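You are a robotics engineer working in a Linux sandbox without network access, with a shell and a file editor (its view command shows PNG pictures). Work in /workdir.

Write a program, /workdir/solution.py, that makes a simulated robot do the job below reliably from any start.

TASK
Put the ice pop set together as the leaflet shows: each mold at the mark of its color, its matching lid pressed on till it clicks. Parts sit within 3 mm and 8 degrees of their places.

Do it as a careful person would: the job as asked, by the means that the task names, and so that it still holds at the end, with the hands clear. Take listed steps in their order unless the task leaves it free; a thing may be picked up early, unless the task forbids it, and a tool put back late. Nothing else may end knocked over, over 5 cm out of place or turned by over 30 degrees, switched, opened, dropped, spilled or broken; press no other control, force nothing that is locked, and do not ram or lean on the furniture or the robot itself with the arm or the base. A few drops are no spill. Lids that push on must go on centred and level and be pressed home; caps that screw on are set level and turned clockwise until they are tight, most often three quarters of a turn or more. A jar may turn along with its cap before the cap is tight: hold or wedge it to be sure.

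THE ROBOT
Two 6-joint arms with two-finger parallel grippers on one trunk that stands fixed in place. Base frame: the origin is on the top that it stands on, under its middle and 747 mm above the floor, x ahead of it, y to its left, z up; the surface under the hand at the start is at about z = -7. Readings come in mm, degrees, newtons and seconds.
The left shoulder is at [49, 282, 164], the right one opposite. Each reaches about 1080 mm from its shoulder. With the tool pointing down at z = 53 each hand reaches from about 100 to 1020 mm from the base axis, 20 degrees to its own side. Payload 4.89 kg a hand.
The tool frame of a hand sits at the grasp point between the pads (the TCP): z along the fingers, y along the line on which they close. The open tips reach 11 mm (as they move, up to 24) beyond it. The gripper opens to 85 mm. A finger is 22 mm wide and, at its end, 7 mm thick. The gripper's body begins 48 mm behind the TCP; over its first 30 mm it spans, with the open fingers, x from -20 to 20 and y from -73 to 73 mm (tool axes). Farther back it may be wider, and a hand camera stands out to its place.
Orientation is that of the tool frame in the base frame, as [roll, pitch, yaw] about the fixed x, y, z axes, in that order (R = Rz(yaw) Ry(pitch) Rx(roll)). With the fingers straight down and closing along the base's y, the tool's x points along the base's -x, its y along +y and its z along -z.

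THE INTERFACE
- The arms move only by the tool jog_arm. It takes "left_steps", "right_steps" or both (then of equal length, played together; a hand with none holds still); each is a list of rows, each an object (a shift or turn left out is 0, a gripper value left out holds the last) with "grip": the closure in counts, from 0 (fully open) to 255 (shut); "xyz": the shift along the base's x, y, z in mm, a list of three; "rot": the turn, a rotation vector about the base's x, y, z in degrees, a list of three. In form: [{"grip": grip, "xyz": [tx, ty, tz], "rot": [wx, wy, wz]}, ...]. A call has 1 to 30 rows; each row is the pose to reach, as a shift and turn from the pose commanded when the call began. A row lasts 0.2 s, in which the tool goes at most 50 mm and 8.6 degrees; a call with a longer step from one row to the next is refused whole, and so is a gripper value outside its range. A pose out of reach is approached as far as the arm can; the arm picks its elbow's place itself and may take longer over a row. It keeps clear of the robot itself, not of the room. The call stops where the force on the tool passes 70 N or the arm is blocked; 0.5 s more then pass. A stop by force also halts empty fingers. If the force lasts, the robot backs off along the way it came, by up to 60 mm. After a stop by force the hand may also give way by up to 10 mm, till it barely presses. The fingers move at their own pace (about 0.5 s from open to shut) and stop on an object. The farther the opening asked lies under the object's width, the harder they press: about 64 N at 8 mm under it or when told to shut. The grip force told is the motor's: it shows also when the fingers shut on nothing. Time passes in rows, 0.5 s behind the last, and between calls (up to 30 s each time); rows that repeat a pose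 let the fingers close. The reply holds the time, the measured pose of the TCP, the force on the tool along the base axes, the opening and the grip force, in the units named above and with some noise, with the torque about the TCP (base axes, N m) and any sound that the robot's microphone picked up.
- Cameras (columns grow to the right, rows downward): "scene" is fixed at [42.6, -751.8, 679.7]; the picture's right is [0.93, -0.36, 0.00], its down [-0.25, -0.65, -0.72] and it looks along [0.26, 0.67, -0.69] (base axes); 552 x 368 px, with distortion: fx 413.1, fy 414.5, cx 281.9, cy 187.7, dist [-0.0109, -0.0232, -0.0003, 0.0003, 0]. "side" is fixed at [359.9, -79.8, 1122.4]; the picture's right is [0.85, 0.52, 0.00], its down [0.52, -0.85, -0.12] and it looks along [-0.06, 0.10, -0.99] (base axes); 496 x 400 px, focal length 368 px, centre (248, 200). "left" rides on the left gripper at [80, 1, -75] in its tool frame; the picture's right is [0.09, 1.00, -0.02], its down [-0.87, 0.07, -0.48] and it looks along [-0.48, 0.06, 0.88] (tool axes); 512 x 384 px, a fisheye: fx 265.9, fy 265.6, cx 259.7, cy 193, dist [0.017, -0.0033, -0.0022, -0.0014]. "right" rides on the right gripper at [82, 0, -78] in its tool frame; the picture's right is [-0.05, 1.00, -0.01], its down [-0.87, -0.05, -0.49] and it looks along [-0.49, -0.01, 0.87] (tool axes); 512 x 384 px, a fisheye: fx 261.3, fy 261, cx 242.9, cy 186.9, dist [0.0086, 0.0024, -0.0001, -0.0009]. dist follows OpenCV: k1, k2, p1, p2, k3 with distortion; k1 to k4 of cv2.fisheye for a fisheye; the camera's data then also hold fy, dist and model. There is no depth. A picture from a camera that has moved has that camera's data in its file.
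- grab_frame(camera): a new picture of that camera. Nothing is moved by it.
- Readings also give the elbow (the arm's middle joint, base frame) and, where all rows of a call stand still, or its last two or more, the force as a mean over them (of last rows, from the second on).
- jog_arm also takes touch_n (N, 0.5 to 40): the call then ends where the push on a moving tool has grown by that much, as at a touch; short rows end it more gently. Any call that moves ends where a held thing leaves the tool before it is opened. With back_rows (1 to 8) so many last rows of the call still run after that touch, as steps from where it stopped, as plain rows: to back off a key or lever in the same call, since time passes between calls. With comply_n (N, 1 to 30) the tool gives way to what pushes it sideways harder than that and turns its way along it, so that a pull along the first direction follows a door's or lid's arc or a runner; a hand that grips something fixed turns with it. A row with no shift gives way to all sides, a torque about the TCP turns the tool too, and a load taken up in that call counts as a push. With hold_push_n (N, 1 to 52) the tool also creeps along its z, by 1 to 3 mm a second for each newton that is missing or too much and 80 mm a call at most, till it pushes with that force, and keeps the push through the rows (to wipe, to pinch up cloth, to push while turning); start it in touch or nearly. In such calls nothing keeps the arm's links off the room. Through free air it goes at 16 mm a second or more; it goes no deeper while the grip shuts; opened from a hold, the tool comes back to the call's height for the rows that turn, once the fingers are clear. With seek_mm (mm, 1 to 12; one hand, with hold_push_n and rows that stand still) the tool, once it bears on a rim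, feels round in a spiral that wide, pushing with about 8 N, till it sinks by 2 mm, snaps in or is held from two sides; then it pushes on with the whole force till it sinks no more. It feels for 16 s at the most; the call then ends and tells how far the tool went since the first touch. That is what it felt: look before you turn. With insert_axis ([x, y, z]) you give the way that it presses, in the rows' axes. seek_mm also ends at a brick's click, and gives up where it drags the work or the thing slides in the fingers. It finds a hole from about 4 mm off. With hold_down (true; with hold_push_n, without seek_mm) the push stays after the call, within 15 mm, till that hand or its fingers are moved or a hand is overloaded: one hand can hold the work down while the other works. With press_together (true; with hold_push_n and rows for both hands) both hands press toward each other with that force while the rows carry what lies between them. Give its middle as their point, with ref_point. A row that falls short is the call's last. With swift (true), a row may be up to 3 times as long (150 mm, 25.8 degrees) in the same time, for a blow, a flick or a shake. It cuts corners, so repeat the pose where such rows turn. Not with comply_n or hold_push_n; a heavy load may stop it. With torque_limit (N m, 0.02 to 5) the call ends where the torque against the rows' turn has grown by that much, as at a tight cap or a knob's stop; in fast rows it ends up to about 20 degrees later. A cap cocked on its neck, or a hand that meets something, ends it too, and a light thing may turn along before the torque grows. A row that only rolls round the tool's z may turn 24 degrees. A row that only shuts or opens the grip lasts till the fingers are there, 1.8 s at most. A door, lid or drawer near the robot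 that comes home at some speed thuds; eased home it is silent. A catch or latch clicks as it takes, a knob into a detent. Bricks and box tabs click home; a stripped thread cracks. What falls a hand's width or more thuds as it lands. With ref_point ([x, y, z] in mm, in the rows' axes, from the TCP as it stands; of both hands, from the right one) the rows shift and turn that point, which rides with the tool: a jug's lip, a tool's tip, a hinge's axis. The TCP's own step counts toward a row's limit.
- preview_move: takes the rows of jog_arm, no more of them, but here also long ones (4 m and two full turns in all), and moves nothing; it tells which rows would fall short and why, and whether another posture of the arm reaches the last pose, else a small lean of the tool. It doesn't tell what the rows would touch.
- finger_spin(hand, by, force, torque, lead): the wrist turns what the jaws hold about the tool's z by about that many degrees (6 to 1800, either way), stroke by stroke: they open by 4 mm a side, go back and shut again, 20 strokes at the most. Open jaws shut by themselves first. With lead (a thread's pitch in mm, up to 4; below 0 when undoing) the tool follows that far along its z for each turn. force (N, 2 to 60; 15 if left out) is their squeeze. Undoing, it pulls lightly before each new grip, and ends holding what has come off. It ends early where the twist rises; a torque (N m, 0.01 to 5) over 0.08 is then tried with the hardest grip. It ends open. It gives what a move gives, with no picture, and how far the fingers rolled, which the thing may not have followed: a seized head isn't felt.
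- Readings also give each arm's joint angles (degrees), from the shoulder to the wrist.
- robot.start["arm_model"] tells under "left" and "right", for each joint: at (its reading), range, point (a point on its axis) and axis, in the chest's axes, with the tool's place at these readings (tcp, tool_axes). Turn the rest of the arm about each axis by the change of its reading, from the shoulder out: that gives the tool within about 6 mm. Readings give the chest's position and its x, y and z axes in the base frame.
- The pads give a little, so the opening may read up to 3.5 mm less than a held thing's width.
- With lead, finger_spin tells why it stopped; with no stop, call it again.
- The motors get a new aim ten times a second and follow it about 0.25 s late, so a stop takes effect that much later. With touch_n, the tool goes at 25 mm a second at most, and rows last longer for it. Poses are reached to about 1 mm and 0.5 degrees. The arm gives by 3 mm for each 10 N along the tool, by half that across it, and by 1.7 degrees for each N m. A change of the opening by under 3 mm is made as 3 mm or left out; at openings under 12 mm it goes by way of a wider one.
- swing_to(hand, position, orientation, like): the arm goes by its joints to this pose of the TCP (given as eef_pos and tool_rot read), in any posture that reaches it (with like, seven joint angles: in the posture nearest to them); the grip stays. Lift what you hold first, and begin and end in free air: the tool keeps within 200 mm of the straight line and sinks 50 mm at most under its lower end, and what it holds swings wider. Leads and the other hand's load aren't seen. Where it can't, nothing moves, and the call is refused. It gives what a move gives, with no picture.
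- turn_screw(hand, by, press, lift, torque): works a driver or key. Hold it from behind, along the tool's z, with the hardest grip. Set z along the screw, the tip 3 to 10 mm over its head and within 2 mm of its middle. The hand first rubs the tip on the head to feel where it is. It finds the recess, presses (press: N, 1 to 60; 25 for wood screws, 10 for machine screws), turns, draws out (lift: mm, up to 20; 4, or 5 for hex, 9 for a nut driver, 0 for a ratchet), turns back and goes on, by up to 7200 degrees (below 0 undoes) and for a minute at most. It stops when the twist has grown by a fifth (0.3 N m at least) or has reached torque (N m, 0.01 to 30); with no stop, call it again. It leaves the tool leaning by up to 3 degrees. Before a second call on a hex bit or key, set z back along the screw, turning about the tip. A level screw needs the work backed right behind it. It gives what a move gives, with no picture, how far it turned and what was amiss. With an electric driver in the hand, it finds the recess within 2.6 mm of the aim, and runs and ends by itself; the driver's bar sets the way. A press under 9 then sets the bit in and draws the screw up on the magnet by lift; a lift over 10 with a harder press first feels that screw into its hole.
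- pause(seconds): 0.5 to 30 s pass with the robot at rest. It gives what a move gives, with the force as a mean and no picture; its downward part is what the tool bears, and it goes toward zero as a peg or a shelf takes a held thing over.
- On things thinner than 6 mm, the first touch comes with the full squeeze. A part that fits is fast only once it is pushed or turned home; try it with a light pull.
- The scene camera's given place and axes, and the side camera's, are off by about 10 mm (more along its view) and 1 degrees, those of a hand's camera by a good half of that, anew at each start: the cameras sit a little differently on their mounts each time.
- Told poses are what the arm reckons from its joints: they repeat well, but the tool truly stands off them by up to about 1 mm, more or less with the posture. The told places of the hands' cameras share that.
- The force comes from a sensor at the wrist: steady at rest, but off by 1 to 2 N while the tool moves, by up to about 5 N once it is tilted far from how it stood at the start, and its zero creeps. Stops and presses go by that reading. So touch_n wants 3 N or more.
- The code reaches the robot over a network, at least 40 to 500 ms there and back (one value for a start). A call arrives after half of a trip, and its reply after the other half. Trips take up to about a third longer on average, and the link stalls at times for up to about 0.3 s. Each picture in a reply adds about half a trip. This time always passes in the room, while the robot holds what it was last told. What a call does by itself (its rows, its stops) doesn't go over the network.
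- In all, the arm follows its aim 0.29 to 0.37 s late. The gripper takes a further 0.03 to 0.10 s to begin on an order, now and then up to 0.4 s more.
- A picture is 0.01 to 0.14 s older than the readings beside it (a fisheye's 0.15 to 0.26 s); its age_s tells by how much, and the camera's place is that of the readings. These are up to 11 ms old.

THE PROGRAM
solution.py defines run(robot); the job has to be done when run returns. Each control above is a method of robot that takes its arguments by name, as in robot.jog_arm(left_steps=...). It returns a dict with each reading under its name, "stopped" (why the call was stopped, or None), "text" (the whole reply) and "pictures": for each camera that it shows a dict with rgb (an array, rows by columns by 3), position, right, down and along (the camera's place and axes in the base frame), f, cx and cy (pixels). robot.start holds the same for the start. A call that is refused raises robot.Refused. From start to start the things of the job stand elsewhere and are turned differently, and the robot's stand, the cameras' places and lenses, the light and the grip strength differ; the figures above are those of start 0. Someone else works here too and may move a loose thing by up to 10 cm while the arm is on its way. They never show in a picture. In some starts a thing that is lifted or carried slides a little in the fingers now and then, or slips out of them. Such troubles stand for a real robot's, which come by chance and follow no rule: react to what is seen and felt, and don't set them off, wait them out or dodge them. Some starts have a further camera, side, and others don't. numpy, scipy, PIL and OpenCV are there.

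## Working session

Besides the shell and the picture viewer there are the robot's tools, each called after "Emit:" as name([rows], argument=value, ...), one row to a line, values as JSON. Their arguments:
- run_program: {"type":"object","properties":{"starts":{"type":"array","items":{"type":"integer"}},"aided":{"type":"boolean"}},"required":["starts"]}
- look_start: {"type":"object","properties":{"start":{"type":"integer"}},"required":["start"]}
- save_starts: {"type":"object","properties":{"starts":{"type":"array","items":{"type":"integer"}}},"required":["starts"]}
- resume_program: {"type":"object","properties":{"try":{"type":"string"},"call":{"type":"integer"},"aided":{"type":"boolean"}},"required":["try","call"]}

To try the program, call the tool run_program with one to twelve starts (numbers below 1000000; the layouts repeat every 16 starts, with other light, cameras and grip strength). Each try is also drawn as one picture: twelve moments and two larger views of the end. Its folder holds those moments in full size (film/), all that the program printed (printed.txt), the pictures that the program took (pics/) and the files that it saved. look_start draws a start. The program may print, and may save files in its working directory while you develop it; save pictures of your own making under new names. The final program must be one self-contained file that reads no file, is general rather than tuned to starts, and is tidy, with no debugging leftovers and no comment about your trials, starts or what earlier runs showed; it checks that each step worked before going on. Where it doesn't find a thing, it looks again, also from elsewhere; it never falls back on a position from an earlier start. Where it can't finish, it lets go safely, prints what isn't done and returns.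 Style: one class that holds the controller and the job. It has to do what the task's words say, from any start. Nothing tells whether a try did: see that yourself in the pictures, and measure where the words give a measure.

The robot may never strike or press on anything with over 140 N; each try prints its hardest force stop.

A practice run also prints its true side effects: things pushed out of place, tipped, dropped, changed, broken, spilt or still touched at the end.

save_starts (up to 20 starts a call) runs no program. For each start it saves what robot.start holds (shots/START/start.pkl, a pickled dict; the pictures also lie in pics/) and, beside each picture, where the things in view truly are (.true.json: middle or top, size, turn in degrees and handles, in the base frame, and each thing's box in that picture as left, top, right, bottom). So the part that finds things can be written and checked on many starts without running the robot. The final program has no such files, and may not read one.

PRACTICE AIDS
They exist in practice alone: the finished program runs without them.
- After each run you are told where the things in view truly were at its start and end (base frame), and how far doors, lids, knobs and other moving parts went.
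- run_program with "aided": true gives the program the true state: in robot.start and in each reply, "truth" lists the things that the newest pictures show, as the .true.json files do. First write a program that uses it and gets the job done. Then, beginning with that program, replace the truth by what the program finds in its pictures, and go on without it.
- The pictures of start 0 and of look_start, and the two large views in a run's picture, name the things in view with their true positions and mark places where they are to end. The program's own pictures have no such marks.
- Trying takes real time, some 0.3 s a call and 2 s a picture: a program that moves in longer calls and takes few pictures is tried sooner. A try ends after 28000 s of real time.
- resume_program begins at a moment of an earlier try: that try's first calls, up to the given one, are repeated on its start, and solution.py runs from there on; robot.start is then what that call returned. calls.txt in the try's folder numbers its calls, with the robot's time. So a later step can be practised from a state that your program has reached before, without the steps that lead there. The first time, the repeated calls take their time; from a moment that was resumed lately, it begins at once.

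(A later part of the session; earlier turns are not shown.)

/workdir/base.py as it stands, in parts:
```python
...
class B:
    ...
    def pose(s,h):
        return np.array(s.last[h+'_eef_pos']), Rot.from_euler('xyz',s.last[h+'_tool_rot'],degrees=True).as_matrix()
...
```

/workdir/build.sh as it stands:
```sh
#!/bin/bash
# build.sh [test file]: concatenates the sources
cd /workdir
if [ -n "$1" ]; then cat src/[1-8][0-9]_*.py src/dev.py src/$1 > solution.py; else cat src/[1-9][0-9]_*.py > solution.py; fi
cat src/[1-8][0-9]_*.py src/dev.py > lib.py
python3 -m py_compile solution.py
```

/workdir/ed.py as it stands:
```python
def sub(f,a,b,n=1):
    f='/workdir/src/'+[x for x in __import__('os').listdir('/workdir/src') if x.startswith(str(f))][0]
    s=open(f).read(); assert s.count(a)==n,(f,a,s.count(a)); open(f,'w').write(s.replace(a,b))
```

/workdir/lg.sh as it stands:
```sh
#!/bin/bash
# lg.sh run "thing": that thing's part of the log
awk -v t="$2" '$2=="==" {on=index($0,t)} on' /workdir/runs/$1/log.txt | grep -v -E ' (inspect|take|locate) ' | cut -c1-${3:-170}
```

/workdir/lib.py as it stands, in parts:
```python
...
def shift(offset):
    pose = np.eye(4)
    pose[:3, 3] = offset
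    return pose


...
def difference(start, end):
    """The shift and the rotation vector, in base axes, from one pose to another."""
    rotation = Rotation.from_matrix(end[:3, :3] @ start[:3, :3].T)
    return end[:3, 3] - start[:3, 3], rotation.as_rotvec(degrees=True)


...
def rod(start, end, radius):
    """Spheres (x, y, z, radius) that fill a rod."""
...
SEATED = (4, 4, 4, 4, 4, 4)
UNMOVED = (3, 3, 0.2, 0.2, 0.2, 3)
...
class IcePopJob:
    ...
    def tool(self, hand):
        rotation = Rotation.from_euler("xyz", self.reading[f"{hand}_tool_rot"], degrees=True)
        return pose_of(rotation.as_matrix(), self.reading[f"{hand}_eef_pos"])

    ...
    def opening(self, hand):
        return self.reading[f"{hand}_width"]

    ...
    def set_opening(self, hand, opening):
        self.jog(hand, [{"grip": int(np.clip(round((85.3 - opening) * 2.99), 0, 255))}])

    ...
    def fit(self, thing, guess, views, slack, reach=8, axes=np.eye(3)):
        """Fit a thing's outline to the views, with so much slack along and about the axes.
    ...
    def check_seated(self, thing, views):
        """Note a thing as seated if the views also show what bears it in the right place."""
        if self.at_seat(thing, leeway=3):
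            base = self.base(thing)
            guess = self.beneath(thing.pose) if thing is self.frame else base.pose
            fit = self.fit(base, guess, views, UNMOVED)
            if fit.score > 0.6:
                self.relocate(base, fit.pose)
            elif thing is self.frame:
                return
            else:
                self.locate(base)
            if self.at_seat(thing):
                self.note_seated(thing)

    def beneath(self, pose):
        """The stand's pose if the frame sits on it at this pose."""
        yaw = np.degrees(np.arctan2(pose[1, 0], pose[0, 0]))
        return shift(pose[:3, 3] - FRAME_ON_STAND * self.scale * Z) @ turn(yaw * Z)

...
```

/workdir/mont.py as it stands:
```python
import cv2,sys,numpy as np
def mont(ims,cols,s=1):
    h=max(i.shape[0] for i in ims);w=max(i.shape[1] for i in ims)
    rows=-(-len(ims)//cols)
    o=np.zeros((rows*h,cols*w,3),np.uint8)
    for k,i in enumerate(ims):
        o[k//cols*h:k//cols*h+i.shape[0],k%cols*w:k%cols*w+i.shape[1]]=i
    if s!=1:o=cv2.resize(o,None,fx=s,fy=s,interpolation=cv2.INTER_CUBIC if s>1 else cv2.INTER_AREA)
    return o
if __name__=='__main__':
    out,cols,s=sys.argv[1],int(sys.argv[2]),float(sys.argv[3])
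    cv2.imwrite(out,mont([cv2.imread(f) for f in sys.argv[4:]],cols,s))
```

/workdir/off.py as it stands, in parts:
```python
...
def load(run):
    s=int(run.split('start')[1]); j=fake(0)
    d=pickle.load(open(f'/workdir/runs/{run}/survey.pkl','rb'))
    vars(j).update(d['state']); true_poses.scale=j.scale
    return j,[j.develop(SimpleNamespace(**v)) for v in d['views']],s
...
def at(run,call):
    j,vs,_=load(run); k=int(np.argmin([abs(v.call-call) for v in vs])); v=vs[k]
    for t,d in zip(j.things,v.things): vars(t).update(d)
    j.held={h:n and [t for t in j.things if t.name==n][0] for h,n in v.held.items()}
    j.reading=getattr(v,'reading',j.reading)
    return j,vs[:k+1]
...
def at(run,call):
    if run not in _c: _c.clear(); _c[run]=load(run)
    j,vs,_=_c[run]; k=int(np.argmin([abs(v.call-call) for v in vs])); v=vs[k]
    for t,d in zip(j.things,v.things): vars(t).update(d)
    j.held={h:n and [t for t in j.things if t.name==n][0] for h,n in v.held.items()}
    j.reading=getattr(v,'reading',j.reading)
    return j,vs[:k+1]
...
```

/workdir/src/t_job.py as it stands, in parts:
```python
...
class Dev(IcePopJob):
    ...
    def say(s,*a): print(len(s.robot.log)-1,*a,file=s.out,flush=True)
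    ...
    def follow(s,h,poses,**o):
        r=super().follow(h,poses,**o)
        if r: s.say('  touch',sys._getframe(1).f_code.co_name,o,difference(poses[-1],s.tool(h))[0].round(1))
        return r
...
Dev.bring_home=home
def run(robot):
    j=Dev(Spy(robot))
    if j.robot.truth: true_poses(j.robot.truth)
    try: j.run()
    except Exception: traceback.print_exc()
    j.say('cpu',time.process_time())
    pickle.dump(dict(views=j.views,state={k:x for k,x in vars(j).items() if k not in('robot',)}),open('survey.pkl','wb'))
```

```bash
cd /workdir && python3 - <<'EOF'
from ed import sub
sub(10,'''TRUNK = np.r_[rod((0, 0, 10), (0, 0, 50), 62), rod((-80, 0, 105), (55, 0, 105), 38),
              rod((-5, 0, 100), (-170, 0, 900), 28)]
''','''TRUNK = np.concatenate([rod((0, 0, 10), (0, 0, 36), 61), rod((-5, 0, 100), (-170, 0, 900), 28),
                        [[-80, 0, 105, 42]], *(rod((-60, y, 99), (62, y, 99), 13) for y in (-17, 0, 17))])
''')
EOF
./build.sh t_job.py; for r in 20 28 31 5 6 24 26 30; do ./lg.sh 014_start$r "white frame" 100 | grep -E 'touch|push|fit finish' | cut -d' ' -f4- | sed "s/{.*}//; s/fit finish//" | tr '\n' ';'; echo; done; cat runs/014*/log.txt | grep 'touch set_in' | sed 's/.*\[//; s/\]//' | awk '{printf "%.0f\n",$3-8}' | sort -n | uniq -c | tr '\n' ';'; grep -c 'push 12' runs/014*/log.txt | tr '\n' ' '; grep -h -c noway runs/014*/log.txt | tr '\n' ' '; grep -h cpu runs/014*/log.txt | tr '\n' ' '
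```

```text
touch set_in  [-0.4 -0.5  7.5]; teal stand score 1.00 seen 0.39 moved 2.5 0.5 err 2.5 0.1; white frame score 0.98 seen 0.94 moved 0.8 0.5 err 0.8 0.6;
touch set_in  [-0.6 -0.   7.3]; teal stand score 0.74 seen 0.37 moved 6.0 2.1 err 5.7 2.0; white frame score 0.99 seen 0.92 moved 1.5 0.5 err 0.6 0.4;
touch set_in  [-0.1 -0.2  7.5]; teal stand score 0.98 seen 0.38 moved 2.3 0.3 err 2.4 0.0; white frame score 0.97 seen 0.99 moved 0.3 0.2 err 0.7 0.3;
touch set_in  [-0.5 -0.2  7.5]; teal stand score 0.78 seen 0.37 moved 5.2 0.8 err 3.9 1.1; white frame score 0.94 seen 0.86 moved 1.2 0.8 err 0.9 0.9;
touch set_in  [ 0.5 -0.3  6.5]; teal stand score 1.00 seen 0.39 moved 1.8 0.1 err 2.1 0.5; white frame score 0.95 seen 0.93 moved 0.8 0.1 err 0.6 0.3;
touch set_in  [ 0.2 -0.1  6.4]; teal stand score 0.97 seen 0.39 moved 1.9 0.1 err 1.7 0.4; white frame score 0.99 seen 0.94 moved 1.1 0.1 err 0.3 0.5;
touch set_in  [0.3 0.1 6.8]; teal stand score 0.98 seen 0.38 moved 2.3 0.4 err 2.5 0.6; white frame score 0.97 seen 0.94 moved 1.6 0.7 err 1.2 1.2;
touch set_in  [-0.   0.7  7.2]; teal stand score 0.90 seen 0.50 moved 1.9 0.5 err 1.4 0.1; white frame score 0.97 seen 1.00 moved 0.9 0.3 err 0.7 0.4;
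      3 -2;      8 -1;     10 -0;     19 0;     18 1;     18 2;      3 3;      2 4;      6 5;      8 6;      1 7;      1 8;      1 9;runs/014_start20/log.txt:5 runs/014_start24/log.txt:1 runs/014_start26/log.txt:1 runs/014_start27/log.txt:0 runs/014_start28/log.txt:6 runs/014_start30/log.txt:0 runs/014_start31/log.txt:1 runs/014_start5/log.txt:1 runs/014_start6/log.txt:2 0 0 0 1 0 0 0 0 0 848 cpu 51.878914775 772 cpu 54.055845186 850 cpu 69.763420158 958 cpu 419.268094502 907 cpu 84.678048027 790 cpu 93.817874232 867 cpu 76.228984548 834 cpu 65.464144983 780 cpu 67.750447377 
```

```bash
cd /workdir && cat > a.py <<'EOF'
from off import *
for k in (20,28,31,5,6,24,26,27,30):
    r='014_start%d'%k; L=open(f'runs/{r}/log.txt').read()
    c=int(re.search(r'(\d+)   fit finish white',L)[1]); j,vs=at(r,c)
    f=j.fit(j.frame,j.frame.pose,vs[-2:],SEATED); g=j.fit(j.stand,j.beneath(f.pose),vs[-2:],UNMOVED)
    h=j.fit(j.stand,j.beneath(f.pose),vs[-2:],UNMOVED,3)
    print(k,'stand %.2f'%g.score,np.r_[difference(j.beneath(f.pose),g.pose)].round(1)[[0,1,2,5]],'%.2f'%h.score,np.r_[difference(j.beneath(f.pose),h.pose)].round(1)[[0,1,2,5]],
      [round(float(j.fit(j.stand,j.beneath(f.pose)@shift(d),vs[-2:],UNMOVED,3).score),2) for d in (14*X,-14*X,14*Y,-14*Y)])
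EOF
python3 a.py; for r in 20 28; do ./lg.sh 014_start$r " lid" 100 | grep -E '==|touch set|push 1|snap' | cut -d' ' -f2- | sed "s/{.*}//; s/snap.*/snap/; s/  */ /g" | tr '\n' ';' | sed 's/==/\n/g'; done
```

```text
20 stand 0.97 [-2.2  1.   0.   0.4] 0.97 [-2.2  1.   0.   0.4] [0.66, 0.48, 0.01, 0.05]
28 stand 0.97 [ 0.5  2.3  0.  -0. ] 0.97 [ 0.5  2.4  0.  -0. ] [0.67, 0.52, 0.0, 0.03]
31 stand 1.00 [-0.5 -1.6  0.  -0. ] 0.98 [-0.3 -1.7  0.  -0. ] [0.46, 0.53, 0.08, 0.06]
5 stand 0.97 [-3.1  0.6  0.   0.2] 0.95 [-3.1  0.3  0.   0.2] [0.69, 0.66, 0.03, 0.32]
6 stand 1.00 [ 0.1  2.6  0.  -0.1] 0.98 [ 0.1  2.7  0.  -0.1] [0.65, 0.52, 0.83, 0.01]
24 stand 0.95 [ 0.4 -1.4  0.  -0. ] 0.94 [ 0.3 -1.3  0.  -0. ] [0.63, 0.43, 0.03, 0.02]
26 stand 0.98 [-1.9  0.6  0.  -0.3] 0.98 [-1.9  0.6  0.  -0.3] [0.64, 0.49, 0.04, 0.01]
27 stand 1.00 [ 1.9 -1.6  0.  -0.3] 1.00 [ 1.7 -1.6  0.  -0.3] [0.68, 0.29, 0.0, 0.0]
30 stand 0.90 [-1.4  0.3  0.   0.4] 0.90 [-1.4  0.3  0.   0.4] [0.44, 0.49, 0.13, 0.15]

 purple lid; touch set_in [ 0.2 -0.6 13.4]; push 12 4 [262.4 -43.7 121.7] [-2.5, 0.1, 7.9]; push 15 None [262.4 -43.9 121.6] [-4.2, 0.0, 15.7];!! snap;
 blue lid; touch set_in [ 0.4 0.3 14.4]; push 12 4 [269.4 25.7 122.2] [-2.1, 0.2, 8.9]; push 15 None [269.3 25.6 122. ] [-2.2, -0.5, 13.6];!! snap;
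 green lid; touch set_in [-0.5 -0.7 10.2]; push 15 None [275. 92.5 121.5] [0.4, 3.3, 13.7];!! snap;
 yellow lid; touch set_in [ 0.7 0.3 14.4]; push 12 4 [196.9 -35.4 122.2] [-2.8, -3.2, 7.6]; push 15 None [197.4 -35.9 122.1] [-3.1, -0.3, 14.9];!! snap;
 orange lid; touch set_in [ 0. 0.6 14.5]; push 12 4 [203.9 32.2 121.9] [-2.6, -3.2, 8.7]; push 15 None [204.4 32.1 121.8] [-4.5, -2.7, 16.6];!! snap;
 red lid; touch set_in [-0.1 0. 13.3]; push 12 4 [214.8 100.1 121.3] [-1.1, 1.8, 9.1]; push 15 None [214.9 99.8 121.3] [-2.9, 1.5, 14.1];!! snap;
 purple lid; touch set_in [ 0. 0.4 12.5]; push 15 None [154.4 99.6 116.5] [-0.8, -4.0, 14.2];!! snap;
 blue lid; touch set_in [ 0.2 -0.6 13.7]; push 12 4 [219. 74.4 118.9] [-3.6, -0.9, 8.2]; push 15 None [219.2 74.3 118.8] [-4.9, 0.2, 16.1];!! snap;
 green lid; touch set_in [ 0.3 0.3 15. ]; push 12 4 [283.1 50.2 118.6] [-3.9, -1.2, 8.5]; push 15 None [283.3 50. 118.5] [-4.5, -0.3, 15.8];!! snap;
 yellow lid; touch set_in [-0.3 0.3 15.7]; push 12 4 [180.1 162.1 118. ] [0.6, 0.8, 7.8]; push 15 None [180. 161.8 117.9] [-1.5, 2.7, 16.6];!! snap;
 orange lid; touch set_in [ 0.1 -0.2 16.8]; push 12 4 [240.3 133.8 125.6] [-1.1, -4.3, 9.9]; push 15 None [240.6 133.8 125.5] [-2.7, -4.2, 14.8];!! snap;
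 red lid; touch set_in [ 0.6 0.5 10.5]; push 15 None [304.6 106.9 122. ] [-0.6, -2.4, 14.7];!! snap;
```

```bash
cd /workdir && python3 - <<'EOF'
from ed import sub
sub(60,'''            fit = self.fit(base, guess, views, UNMOVED)
            if fit.score > 0.6:
''','''            fit = self.fit(base, guess, views, UNMOVED, 5)
            if fit.score > 0.75:
''')
s=open('src/t_job.py').read()
s=s.replace('''def run(robot):
    j=Dev(''','''class Fault(Dev):
    done=set()
    def once(s,*k):
        if k in s.done: return False
        s.done.add(k); s.say('!! inject',*k); return True
    def take_reading(s,r):
        if getattr(s,'now',None) is s.parts['lid','purple']: r=dict(r,heard=None)
        super().take_reading(r)
    def press(s,h):
        if s.now.name=='blue lid' and s.once('nopress'): return
        super().press(h)
    def choices(s,t):
        if t.pose[2,2]<.5 and t.color!='purple' and s.once('nudge',t.kind): return iter(())
        return super().choices(t)
    def sight_seat(s,h,seat):
        off={'green mold':(0,0,0),'yellow mold':(25,20,0),'red mold':(-30,-25,20),'yellow lid':(0,0,0),'orange lid':(20,15,0),'red lid':(-15,-25,0),'green lid':(8,0,0),'white frame':(15,10,0)}.get(s.now.name)
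        if off and s.once('drop',s.now.name):
            s.follow(h,[shift(off)@s.tool(h)]); s.robot.jog_arm(**{h+'_steps':[{'grip':int((85.3-s.opening(h)-10)*3)}]*3})
            s.robot.jog_arm(**{h+'_steps':[{'xyz':[0,0,20]}]}); s.set_opening(h,0)
        return super().sight_seat(h,seat)
def run(robot):
    j=Fault(''')
open('src/t_fault.py','w').write(s)
EOF
./build.sh t_job.py
```

```text
(no output)
```

Emit:
run_program(starts=[30,27,22,46], aided=true)

```text
start 30: the program ran to its end; ended at 1977 s after 890 calls; force stops 0; side effects: none; picture: runs/015_start30/film.png
truly, at the start (base frame, mm): ice pop stand middle [194.0, -8.0, 34.0], turned 53.0 degrees; mold frame middle [468.0, -64.0, 18.0], turned -89.0 degrees; ice pop mold middle [450.0, 253.0, 13.0], turned -72.0 degrees; ice pop mold middle [244.0, 375.0, 13.0], turned -86.0 degrees; ice pop mold middle [448.0, 121.0, 13.0], turned 94.0 degrees; ice pop mold middle [585.0, 326.0, 13.0], turned -73.0 degrees; ice pop mold middle [329.0, 196.0, 13.0], turned 67.0 degrees; ice pop mold middle [210.0, 266.0, 13.0], turned -107.0 degrees; stick lid middle [336.0, -543.0, 17.0], turned 22.0 degrees; stick lid middle [562.0, -392.0, 17.0], turned -168.0 degrees; stick lid middle [328.0, -273.0, 55.0], turned 82.0 degrees; stick lid middle [244.0, -390.0, 55.0], turned -148.0 degrees; stick lid middle [445.0, -482.0, 17.0], turned -28.0 degrees; stick lid middle [267.0, -264.0, 55.0], turned 82.0 degrees; ice pop set leaflet middle [701.0, -98.0, 141.0], turned -95.0 degrees; drying block middle [322.0, -316.0, 27.0], turned -98.0 degrees
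truly, at the end (base frame, mm): ice pop stand middle [192.0, -8.0, 34.0], turned 52.0 degrees; mold frame middle [193.0, -8.0, 77.0], turned -128.0 degrees; ice pop mold middle [211.0, 66.0, 52.0], turned 51.0 degrees; ice pop mold middle [168.0, 11.0, 52.0], turned 52.0 degrees; ice pop mold middle [125.0, -43.0, 52.0], turned 52.0 degrees; ice pop mold middle [262.0, 27.0, 52.0], turned 52.0 degrees; ice pop mold middle [219.0, -28.0, 52.0], turned 52.0 degrees; ice pop mold middle [176.0, -82.0, 52.0], turned 52.0 degrees; stick lid middle [211.0, 66.0, 89.0], turned -128.0 degrees; stick lid middle [168.0, 11.0, 89.0], turned -128.0 degrees; stick lid middle [125.0, -43.0, 89.0], turned 52.0 degrees; stick lid middle [262.0, 27.0, 89.0], turned 52.0 degrees; stick lid middle [219.0, -28.0, 89.0], turned -128.0 degrees; stick lid middle [176.0, -82.0, 89.0], turned 52.0 degrees; drying block middle [323.0, -312.0, 27.0], turned -99.0 degrees
green mold: the white frame isn't found
blue lid: the blue lid has slid in the right hand
green lid: the green lid isn't seen in the left hand
green lid: the green lid isn't seen in the left hand
green lid: the green lid isn't seen in the left hand
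The set is put together.

start 27: the program ran to its end; ended at 1488 s after 816 calls; force stops 0; side effects: none; picture: runs/015_start27/film.png
truly, at the start (base frame, mm): ice pop stand middle [204.0, -20.0, 32.0], turned -134.0 degrees; mold frame middle [458.0, -41.0, 17.0], turned -90.0 degrees; ice pop mold middle [201.0, 195.0, 12.0], turned -136.0 degrees; ice pop mold middle [417.0, 299.0, 12.0], turned -57.0 degrees; ice pop mold middle [326.0, 463.0, 12.0], turned -126.0 degrees; ice pop mold middle [448.0, 453.0, 12.0], turned -94.0 degrees; ice pop mold middle [333.0, 183.0, 12.0], turned -67.0 degrees; ice pop mold middle [287.0, 331.0, 12.0], turned -122.0 degrees; stick lid middle [334.0, -426.0, 16.0], turned -67.0 degrees; stick lid middle [339.0, -232.0, 53.0], turned -101.0 degrees; stick lid middle [161.0, -212.0, 16.0], turned 169.0 degrees; stick lid middle [238.0, -424.0, 16.0], turned -133.0 degrees; stick lid middle [502.0, -300.0, 16.0], turned 141.0 degrees; stick lid middle [399.0, -243.0, 53.0], turned 78.0 degrees; ice pop set leaflet middle [688.0, -10.0, 122.0], turned -99.0 degrees; drying block middle [331.0, -274.0, 26.0], turned -101.0 degrees
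truly, at the end (base frame, mm): ice pop stand middle [201.0, -22.0, 32.0], turned -134.0 degrees; mold frame middle [201.0, -21.0, 75.0], turned -134.0 degrees; ice pop mold middle [227.0, 50.0, 50.0], turned 47.0 degrees; ice pop mold middle [179.0, 1.0, 50.0], turned 46.0 degrees; ice pop mold middle [132.0, -49.0, 50.0], turned 46.0 degrees; ice pop mold middle [271.0, 5.0, 50.0], turned 45.0 degrees; ice pop mold middle [224.0, -43.0, 50.0], turned 46.0 degrees; ice pop mold middle [176.0, -91.0, 50.0], turned 46.0 degrees; stick lid middle [227.0, 50.0, 86.0], turned -134.0 degrees; stick lid middle [179.0, 1.0, 86.0], turned 47.0 degrees; stick lid middle [132.0, -49.0, 86.0], turned -134.0 degrees; stick lid middle [271.0, 5.0, 86.0], turned 46.0 degrees; stick lid middle [224.0, -43.0, 86.0], turned -134.0 degrees; stick lid middle [176.0, -91.0, 86.0], turned 46.0 degrees
The set is put together.

start 22: the program ran to its end; ended at 1502 s after 846 calls; force stops 0; side effects: none; picture: runs/015_start22/film.png
truly, at the start (base frame, mm): ice pop stand middle [231.0, 14.0, 35.0], turned 162.0 degrees; mold frame middle [462.0, 32.0, 20.0], turned -91.0 degrees; ice pop mold middle [393.0, 286.0, 15.0], turned -83.0 degrees; ice pop mold middle [218.0, 215.0, 15.0], turned -101.0 degrees; ice pop mold middle [342.0, 210.0, 15.0], turned 88.0 degrees; ice pop mold middle [293.0, 423.0, 15.0], turned -84.0 degrees; ice pop mold middle [460.0, 392.0, 15.0], turned 81.0 degrees; ice pop mold middle [214.0, 326.0, 15.0], turned -82.0 degrees; stick lid middle [232.0, -349.0, 57.0], turned 94.0 degrees; stick lid middle [451.0, -234.0, 18.0], turned 143.0 degrees; stick lid middle [272.0, -174.0, 18.0], turned 18.0 degrees; stick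 lid middle [171.0, -344.0, 57.0], turned -101.0 degrees; stick lid middle [432.0, -364.0, 18.0], turned -25.0 degrees; stick lid middle [239.0, -261.0, 57.0], turned -87.0 degrees; ice pop set leaflet middle [687.0, 3.0, 141.0], turned -90.0 degrees
truly, at the end (base frame, mm): ice pop stand middle [231.0, 13.0, 35.0], turned 162.0 degrees; mold frame middle [231.0, 13.0, 79.0], turned 162.0 degrees; ice pop mold middle [307.0, 23.0, 54.0], turned 164.0 degrees; ice pop mold middle [241.0, 43.0, 54.0], turned -18.0 degrees; ice pop mold middle [174.0, 65.0, 54.0], turned -17.0 degrees; ice pop mold middle [288.0, -39.0, 54.0], turned -17.0 degrees; ice pop mold middle [221.0, -18.0, 54.0], turned -17.0 degrees; ice pop mold middle [155.0, 3.0, 54.0], turned 163.0 degrees; stick lid middle [307.0, 23.0, 90.0], turned -15.0 degrees; stick lid middle [241.0, 43.0, 90.0], turned -18.0 degrees; stick lid middle [174.0, 65.0, 90.0], turned -17.0 degrees; stick lid middle [288.0, -39.0, 90.0], turned 162.0 degrees; stick lid middle [221.0, -18.0, 90.0], turned -17.0 degrees; stick lid middle [155.0, 3.0, 90.0], turned -18.0 degrees
white frame: the white frame isn't where it was
not seated green mold
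red lid: the white frame isn't found
not seated red lid
The set is put together.

start 46: the program ran to its end; ended at 1827 s after 806 calls; force stops 0; side effects: none; picture: runs/015_start46/film.png
truly, at the start (base frame, mm): ice pop stand middle [194.0, -8.0, 34.0], turned 53.0 degrees; mold frame middle [468.0, -64.0, 18.0], turned -89.0 degrees; ice pop mold middle [450.0, 253.0, 13.0], turned -72.0 degrees; ice pop mold middle [244.0, 375.0, 13.0], turned -86.0 degrees; ice pop mold middle [448.0, 121.0, 13.0], turned 94.0 degrees; ice pop mold middle [585.0, 326.0, 13.0], turned -73.0 degrees; ice pop mold middle [329.0, 196.0, 13.0], turned 67.0 degrees; ice pop mold middle [210.0, 266.0, 13.0], turned -107.0 degrees; stick lid middle [336.0, -544.0, 17.0], turned 22.0 degrees; stick lid middle [561.0, -389.0, 17.0], turned -168.0 degrees; stick lid middle [328.0, -273.0, 55.0], turned 82.0 degrees; stick lid middle [244.0, -390.0, 55.0], turned -147.0 degrees; stick lid middle [443.0, -485.0, 17.0], turned -28.0 degrees; stick lid middle [267.0, -264.0, 55.0], turned 82.0 degrees; ice pop set leaflet middle [701.0, -98.0, 141.0], turned -95.0 degrees; drying block middle [322.0, -316.0, 27.0], turned -98.0 degrees
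truly, at the end (base frame, mm): ice pop stand middle [195.0, -8.0, 34.0], turned 53.0 degrees; mold frame middle [194.0, -7.0, 77.0], turned -127.0 degrees; ice pop mold middle [210.0, 68.0, 52.0], turned 53.0 degrees; ice pop mold middle [169.0, 13.0, 52.0], turned 53.0 degrees; ice pop mold middle [126.0, -44.0, 52.0], turned 53.0 degrees; ice pop mold middle [261.0, 30.0, 52.0], turned 53.0 degrees; ice pop mold middle [220.0, -26.0, 52.0], turned 53.0 degrees; ice pop mold middle [178.0, -81.0, 52.0], turned 53.0 degrees; stick lid middle [210.0, 68.0, 89.0], turned -127.0 degrees; stick lid middle [169.0, 13.0, 89.0], turned -127.0 degrees; stick lid middle [126.0, -44.0, 89.0], turned 53.0 degrees; stick lid middle [261.0, 30.0, 89.0], turned -127.0 degrees; stick lid middle [220.0, -26.0, 89.0], turned -127.0 degrees; stick lid middle [178.0, -81.0, 89.0], turned -127.0 degrees; drying block middle [322.0, -316.0, 27.0], turned -98.0 degrees
The set is put together.
```

```bash
cd /workdir; ./lg.sh 015_start30 "green mold" 110 | grep -v 'fit meas' | uniq -f1 -w 22 | sed -n '5,22p'; echo; ./lg.sh 015_start22 "red lid" 110 | grep -v 'fit meas' | uniq -f1 -w 34 | sed -n '4,14p'; echo; ./lg.sh 015_start22 "green mold" 110 | tail -9
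```

```text
271 hand_over left  
278   fit hand_over green mold score 1.00 seen 0.81 moved 0.0 0.0 err 0.6 0.6
284   width 27.6 want 28.0 cost 0.0 70.2 [1.0, -0.2, 1.3]
290 set_in right 
297   fit sight_seat white frame score 0.98 seen 0.78 moved 0.1 0.2 err 0.8 0.3
305   touch set_in {'step': 2, 'touch_n': 5} [-0.  -0.  14.2]
306   push 12 4 [260.7  27.5 113. ] [-1.4, 1.6, 9.5]
313 sweep left
322 !! error in set_in the white frame isn't found
322 set_in right 
330   fit sight_seat white frame score 0.93 seen 0.81 moved 0.9 0.8 err 0.4 0.1
338   touch set_in {'step': 2, 'touch_n': 5} [0.  0.2 8. ]
338 finish right
344   fit finish green mold score 1.00 seen 0.82 moved 1.2 0.9 err 0.7 0.7
344   fit check_seated white frame score 0.96 seen 1.00 moved 0.5 0.1 err 1.0 0.2

776   width 21.6 want 23.7 cost 14.8 83.9 [-0.5, -1.6, 0.9]
779 set_in right 
786   fit sight_seat white frame score 0.96 seen 0.56 moved 0.4 0.4 err 1.4 0.5
790   touch set_in {'step': 6, 'touch_n': 5} [-0.  -0.1 21.3]
797 sweep left
797 !! noway look left at [67.3, -11.2, 111.2, 101.9, 97.7, 74.3] other [43.9, -2.4, 110.7, 115.1, 87.1, -28.2
806 !! error in set_in the white frame isn't found
806 set_in right 
813   fit sight_seat white frame score 0.97 seen 0.56 moved 1.0 0.3 err 1.1 0.5
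821   touch set_in {'step': 2, 'touch_n': 5} [0.2 0.4 8.9]
821 finish right

315   fit measure_held green mold score 0.32 seen 0.87 moved 4.1 0.5 err 9.9 25.4
315   fit measure_held green mold score 0.21 seen 0.79 moved 4.0 1.0 err 11.7 26.0
315   fit measure_held green mold score 0.17 seen 0.91 moved 6.2 0.6 err 15.9 40.1
315   fit measure_held green mold score 0.33 seen 0.75 moved 7.0 0.7 err 17.9 40.2
323   touch set_in {'step': 2, 'touch_n': 5} [ 0.4  0.  10. ]
323 finish right
329   fit finish green mold score 0.45 seen 0.79 moved 1.0 0.2 err 1.4 0.5
330 !! not seated
336   fit check_seated white frame score 0.99 seen 1.00 moved 1.1 0.1 err 0.5 0.5
```

```bash
cd /workdir && ./lg.sh 015_start30 "green lid" 110 | grep -v 'sight_seat' | uniq -w 22 | head -24; echo;  ./lg.sh 015_start30 "blue lid" 110 | grep -v 'sight_seat' | uniq -w 22 | head -14; cat > a.py <<'EOF'
from off import *
j,vs,_=load('015_start30'); last=None
for v in vs:
    b=[t for t in v.truth if t['name']=='drying block']
    if b and b[0]['centre']!=last: last=b[0]['centre']; print(v.call,last,v.held)
EOF
python3 a.py
```

```text
636 == green lid
643 pick green lid
649   fit pick green lid score 0.95 seen 1.00 moved 0.6 0.3 err 1.8 3.7
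654   width 12.0 want 11.8 cost 0.0 78.6 [-0.9, 0.0, 0.8]
657   fit measure_held green lid score 0.03 seen 0.49 moved 1.9 0.4 err 30.5 5.6
657 !! error in pick the green lid isn't seen in the left hand
657 set_in left 
663   fit measure_held green lid score 0.08 seen 0.68 moved 3.7 0.5 err 34.5 4.3
663 !! error in set_in the green lid isn't seen in the left hand
663 set_in left 
670   fit measure_held green lid score 0.04 seen 0.63 moved 3.8 0.6 err 33.7 4.2
670 !! error in set_in the green lid isn't seen in the left hand
670 lay_down left
673   touch lay_down {'step': 5, 'touch_n': 4} [-0.5 -0.  33.7]
687 pick green lid
691   fit pick green lid score 1.00 seen 0.82 moved 0.1 0.2 err 1.3 0.7
696   width 11.7 want 11.8 cost 5.3 78.8 [-1.1, -0.4, 0.4]
699   fit measure_held green lid score 1.00 seen 0.27 moved 0.3 0.3 err 0.9 1.4
699 hand_over left  
707   fit measure_held green lid score 0.92 seen 1.00 moved 0.5 0.4 err 0.6 0.8
707   fit hand_over green lid score 0.93 seen 1.00 moved 0.0 0.0 err 0.6 0.8
713   width 12.0 want 11.8 cost 0.0 78.2 [2.0, 0.2, -0.2]
719   fit measure_held green lid score 0.93 seen 0.56 moved 1.0 0.7 err 1.0 0.4
719 set_in right 

571 == blue lid
577 pick blue lid
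581   fit pick blue lid score 1.00 seen 0.86 moved 0.1 0.2 err 1.3 0.7
586   width 11.7 want 11.8 cost 5.3 78.6 [0.5, 0.9, 0.4]
589   fit measure_held blue lid score 1.00 seen 0.29 moved 0.2 0.5 err 1.7 0.2
589 hand_over right  
598   fit measure_held blue lid score 0.94 seen 1.00 moved 2.1 3.3 err 1.1 0.6
598   fit hand_over blue lid score 0.93 seen 1.00 moved 0.0 0.0 err 1.1 0.6
598 !! error in hand_over the blue lid has slid in the right hand
598 hand_over right  
606   fit measure_held blue lid score 0.94 seen 1.00 moved 0.4 0.7 err 1.4 0.6
606   fit hand_over blue lid score 0.94 seen 1.00 moved 0.0 0.0 err 1.4 0.6
612   width 12.0 want 11.8 cost 0.0 78.8 [-1.0, -0.3, 0.9]
618   fit measure_held blue lid score 0.96 seen 0.64 moved 0.9 0.3 err 0.5 0.5
4 [322.0, -316.0, 27.0] {'left': None, 'right': None}
661 [323.0, -312.0, 27.0] {'left': 'green lid', 'right': None}
```

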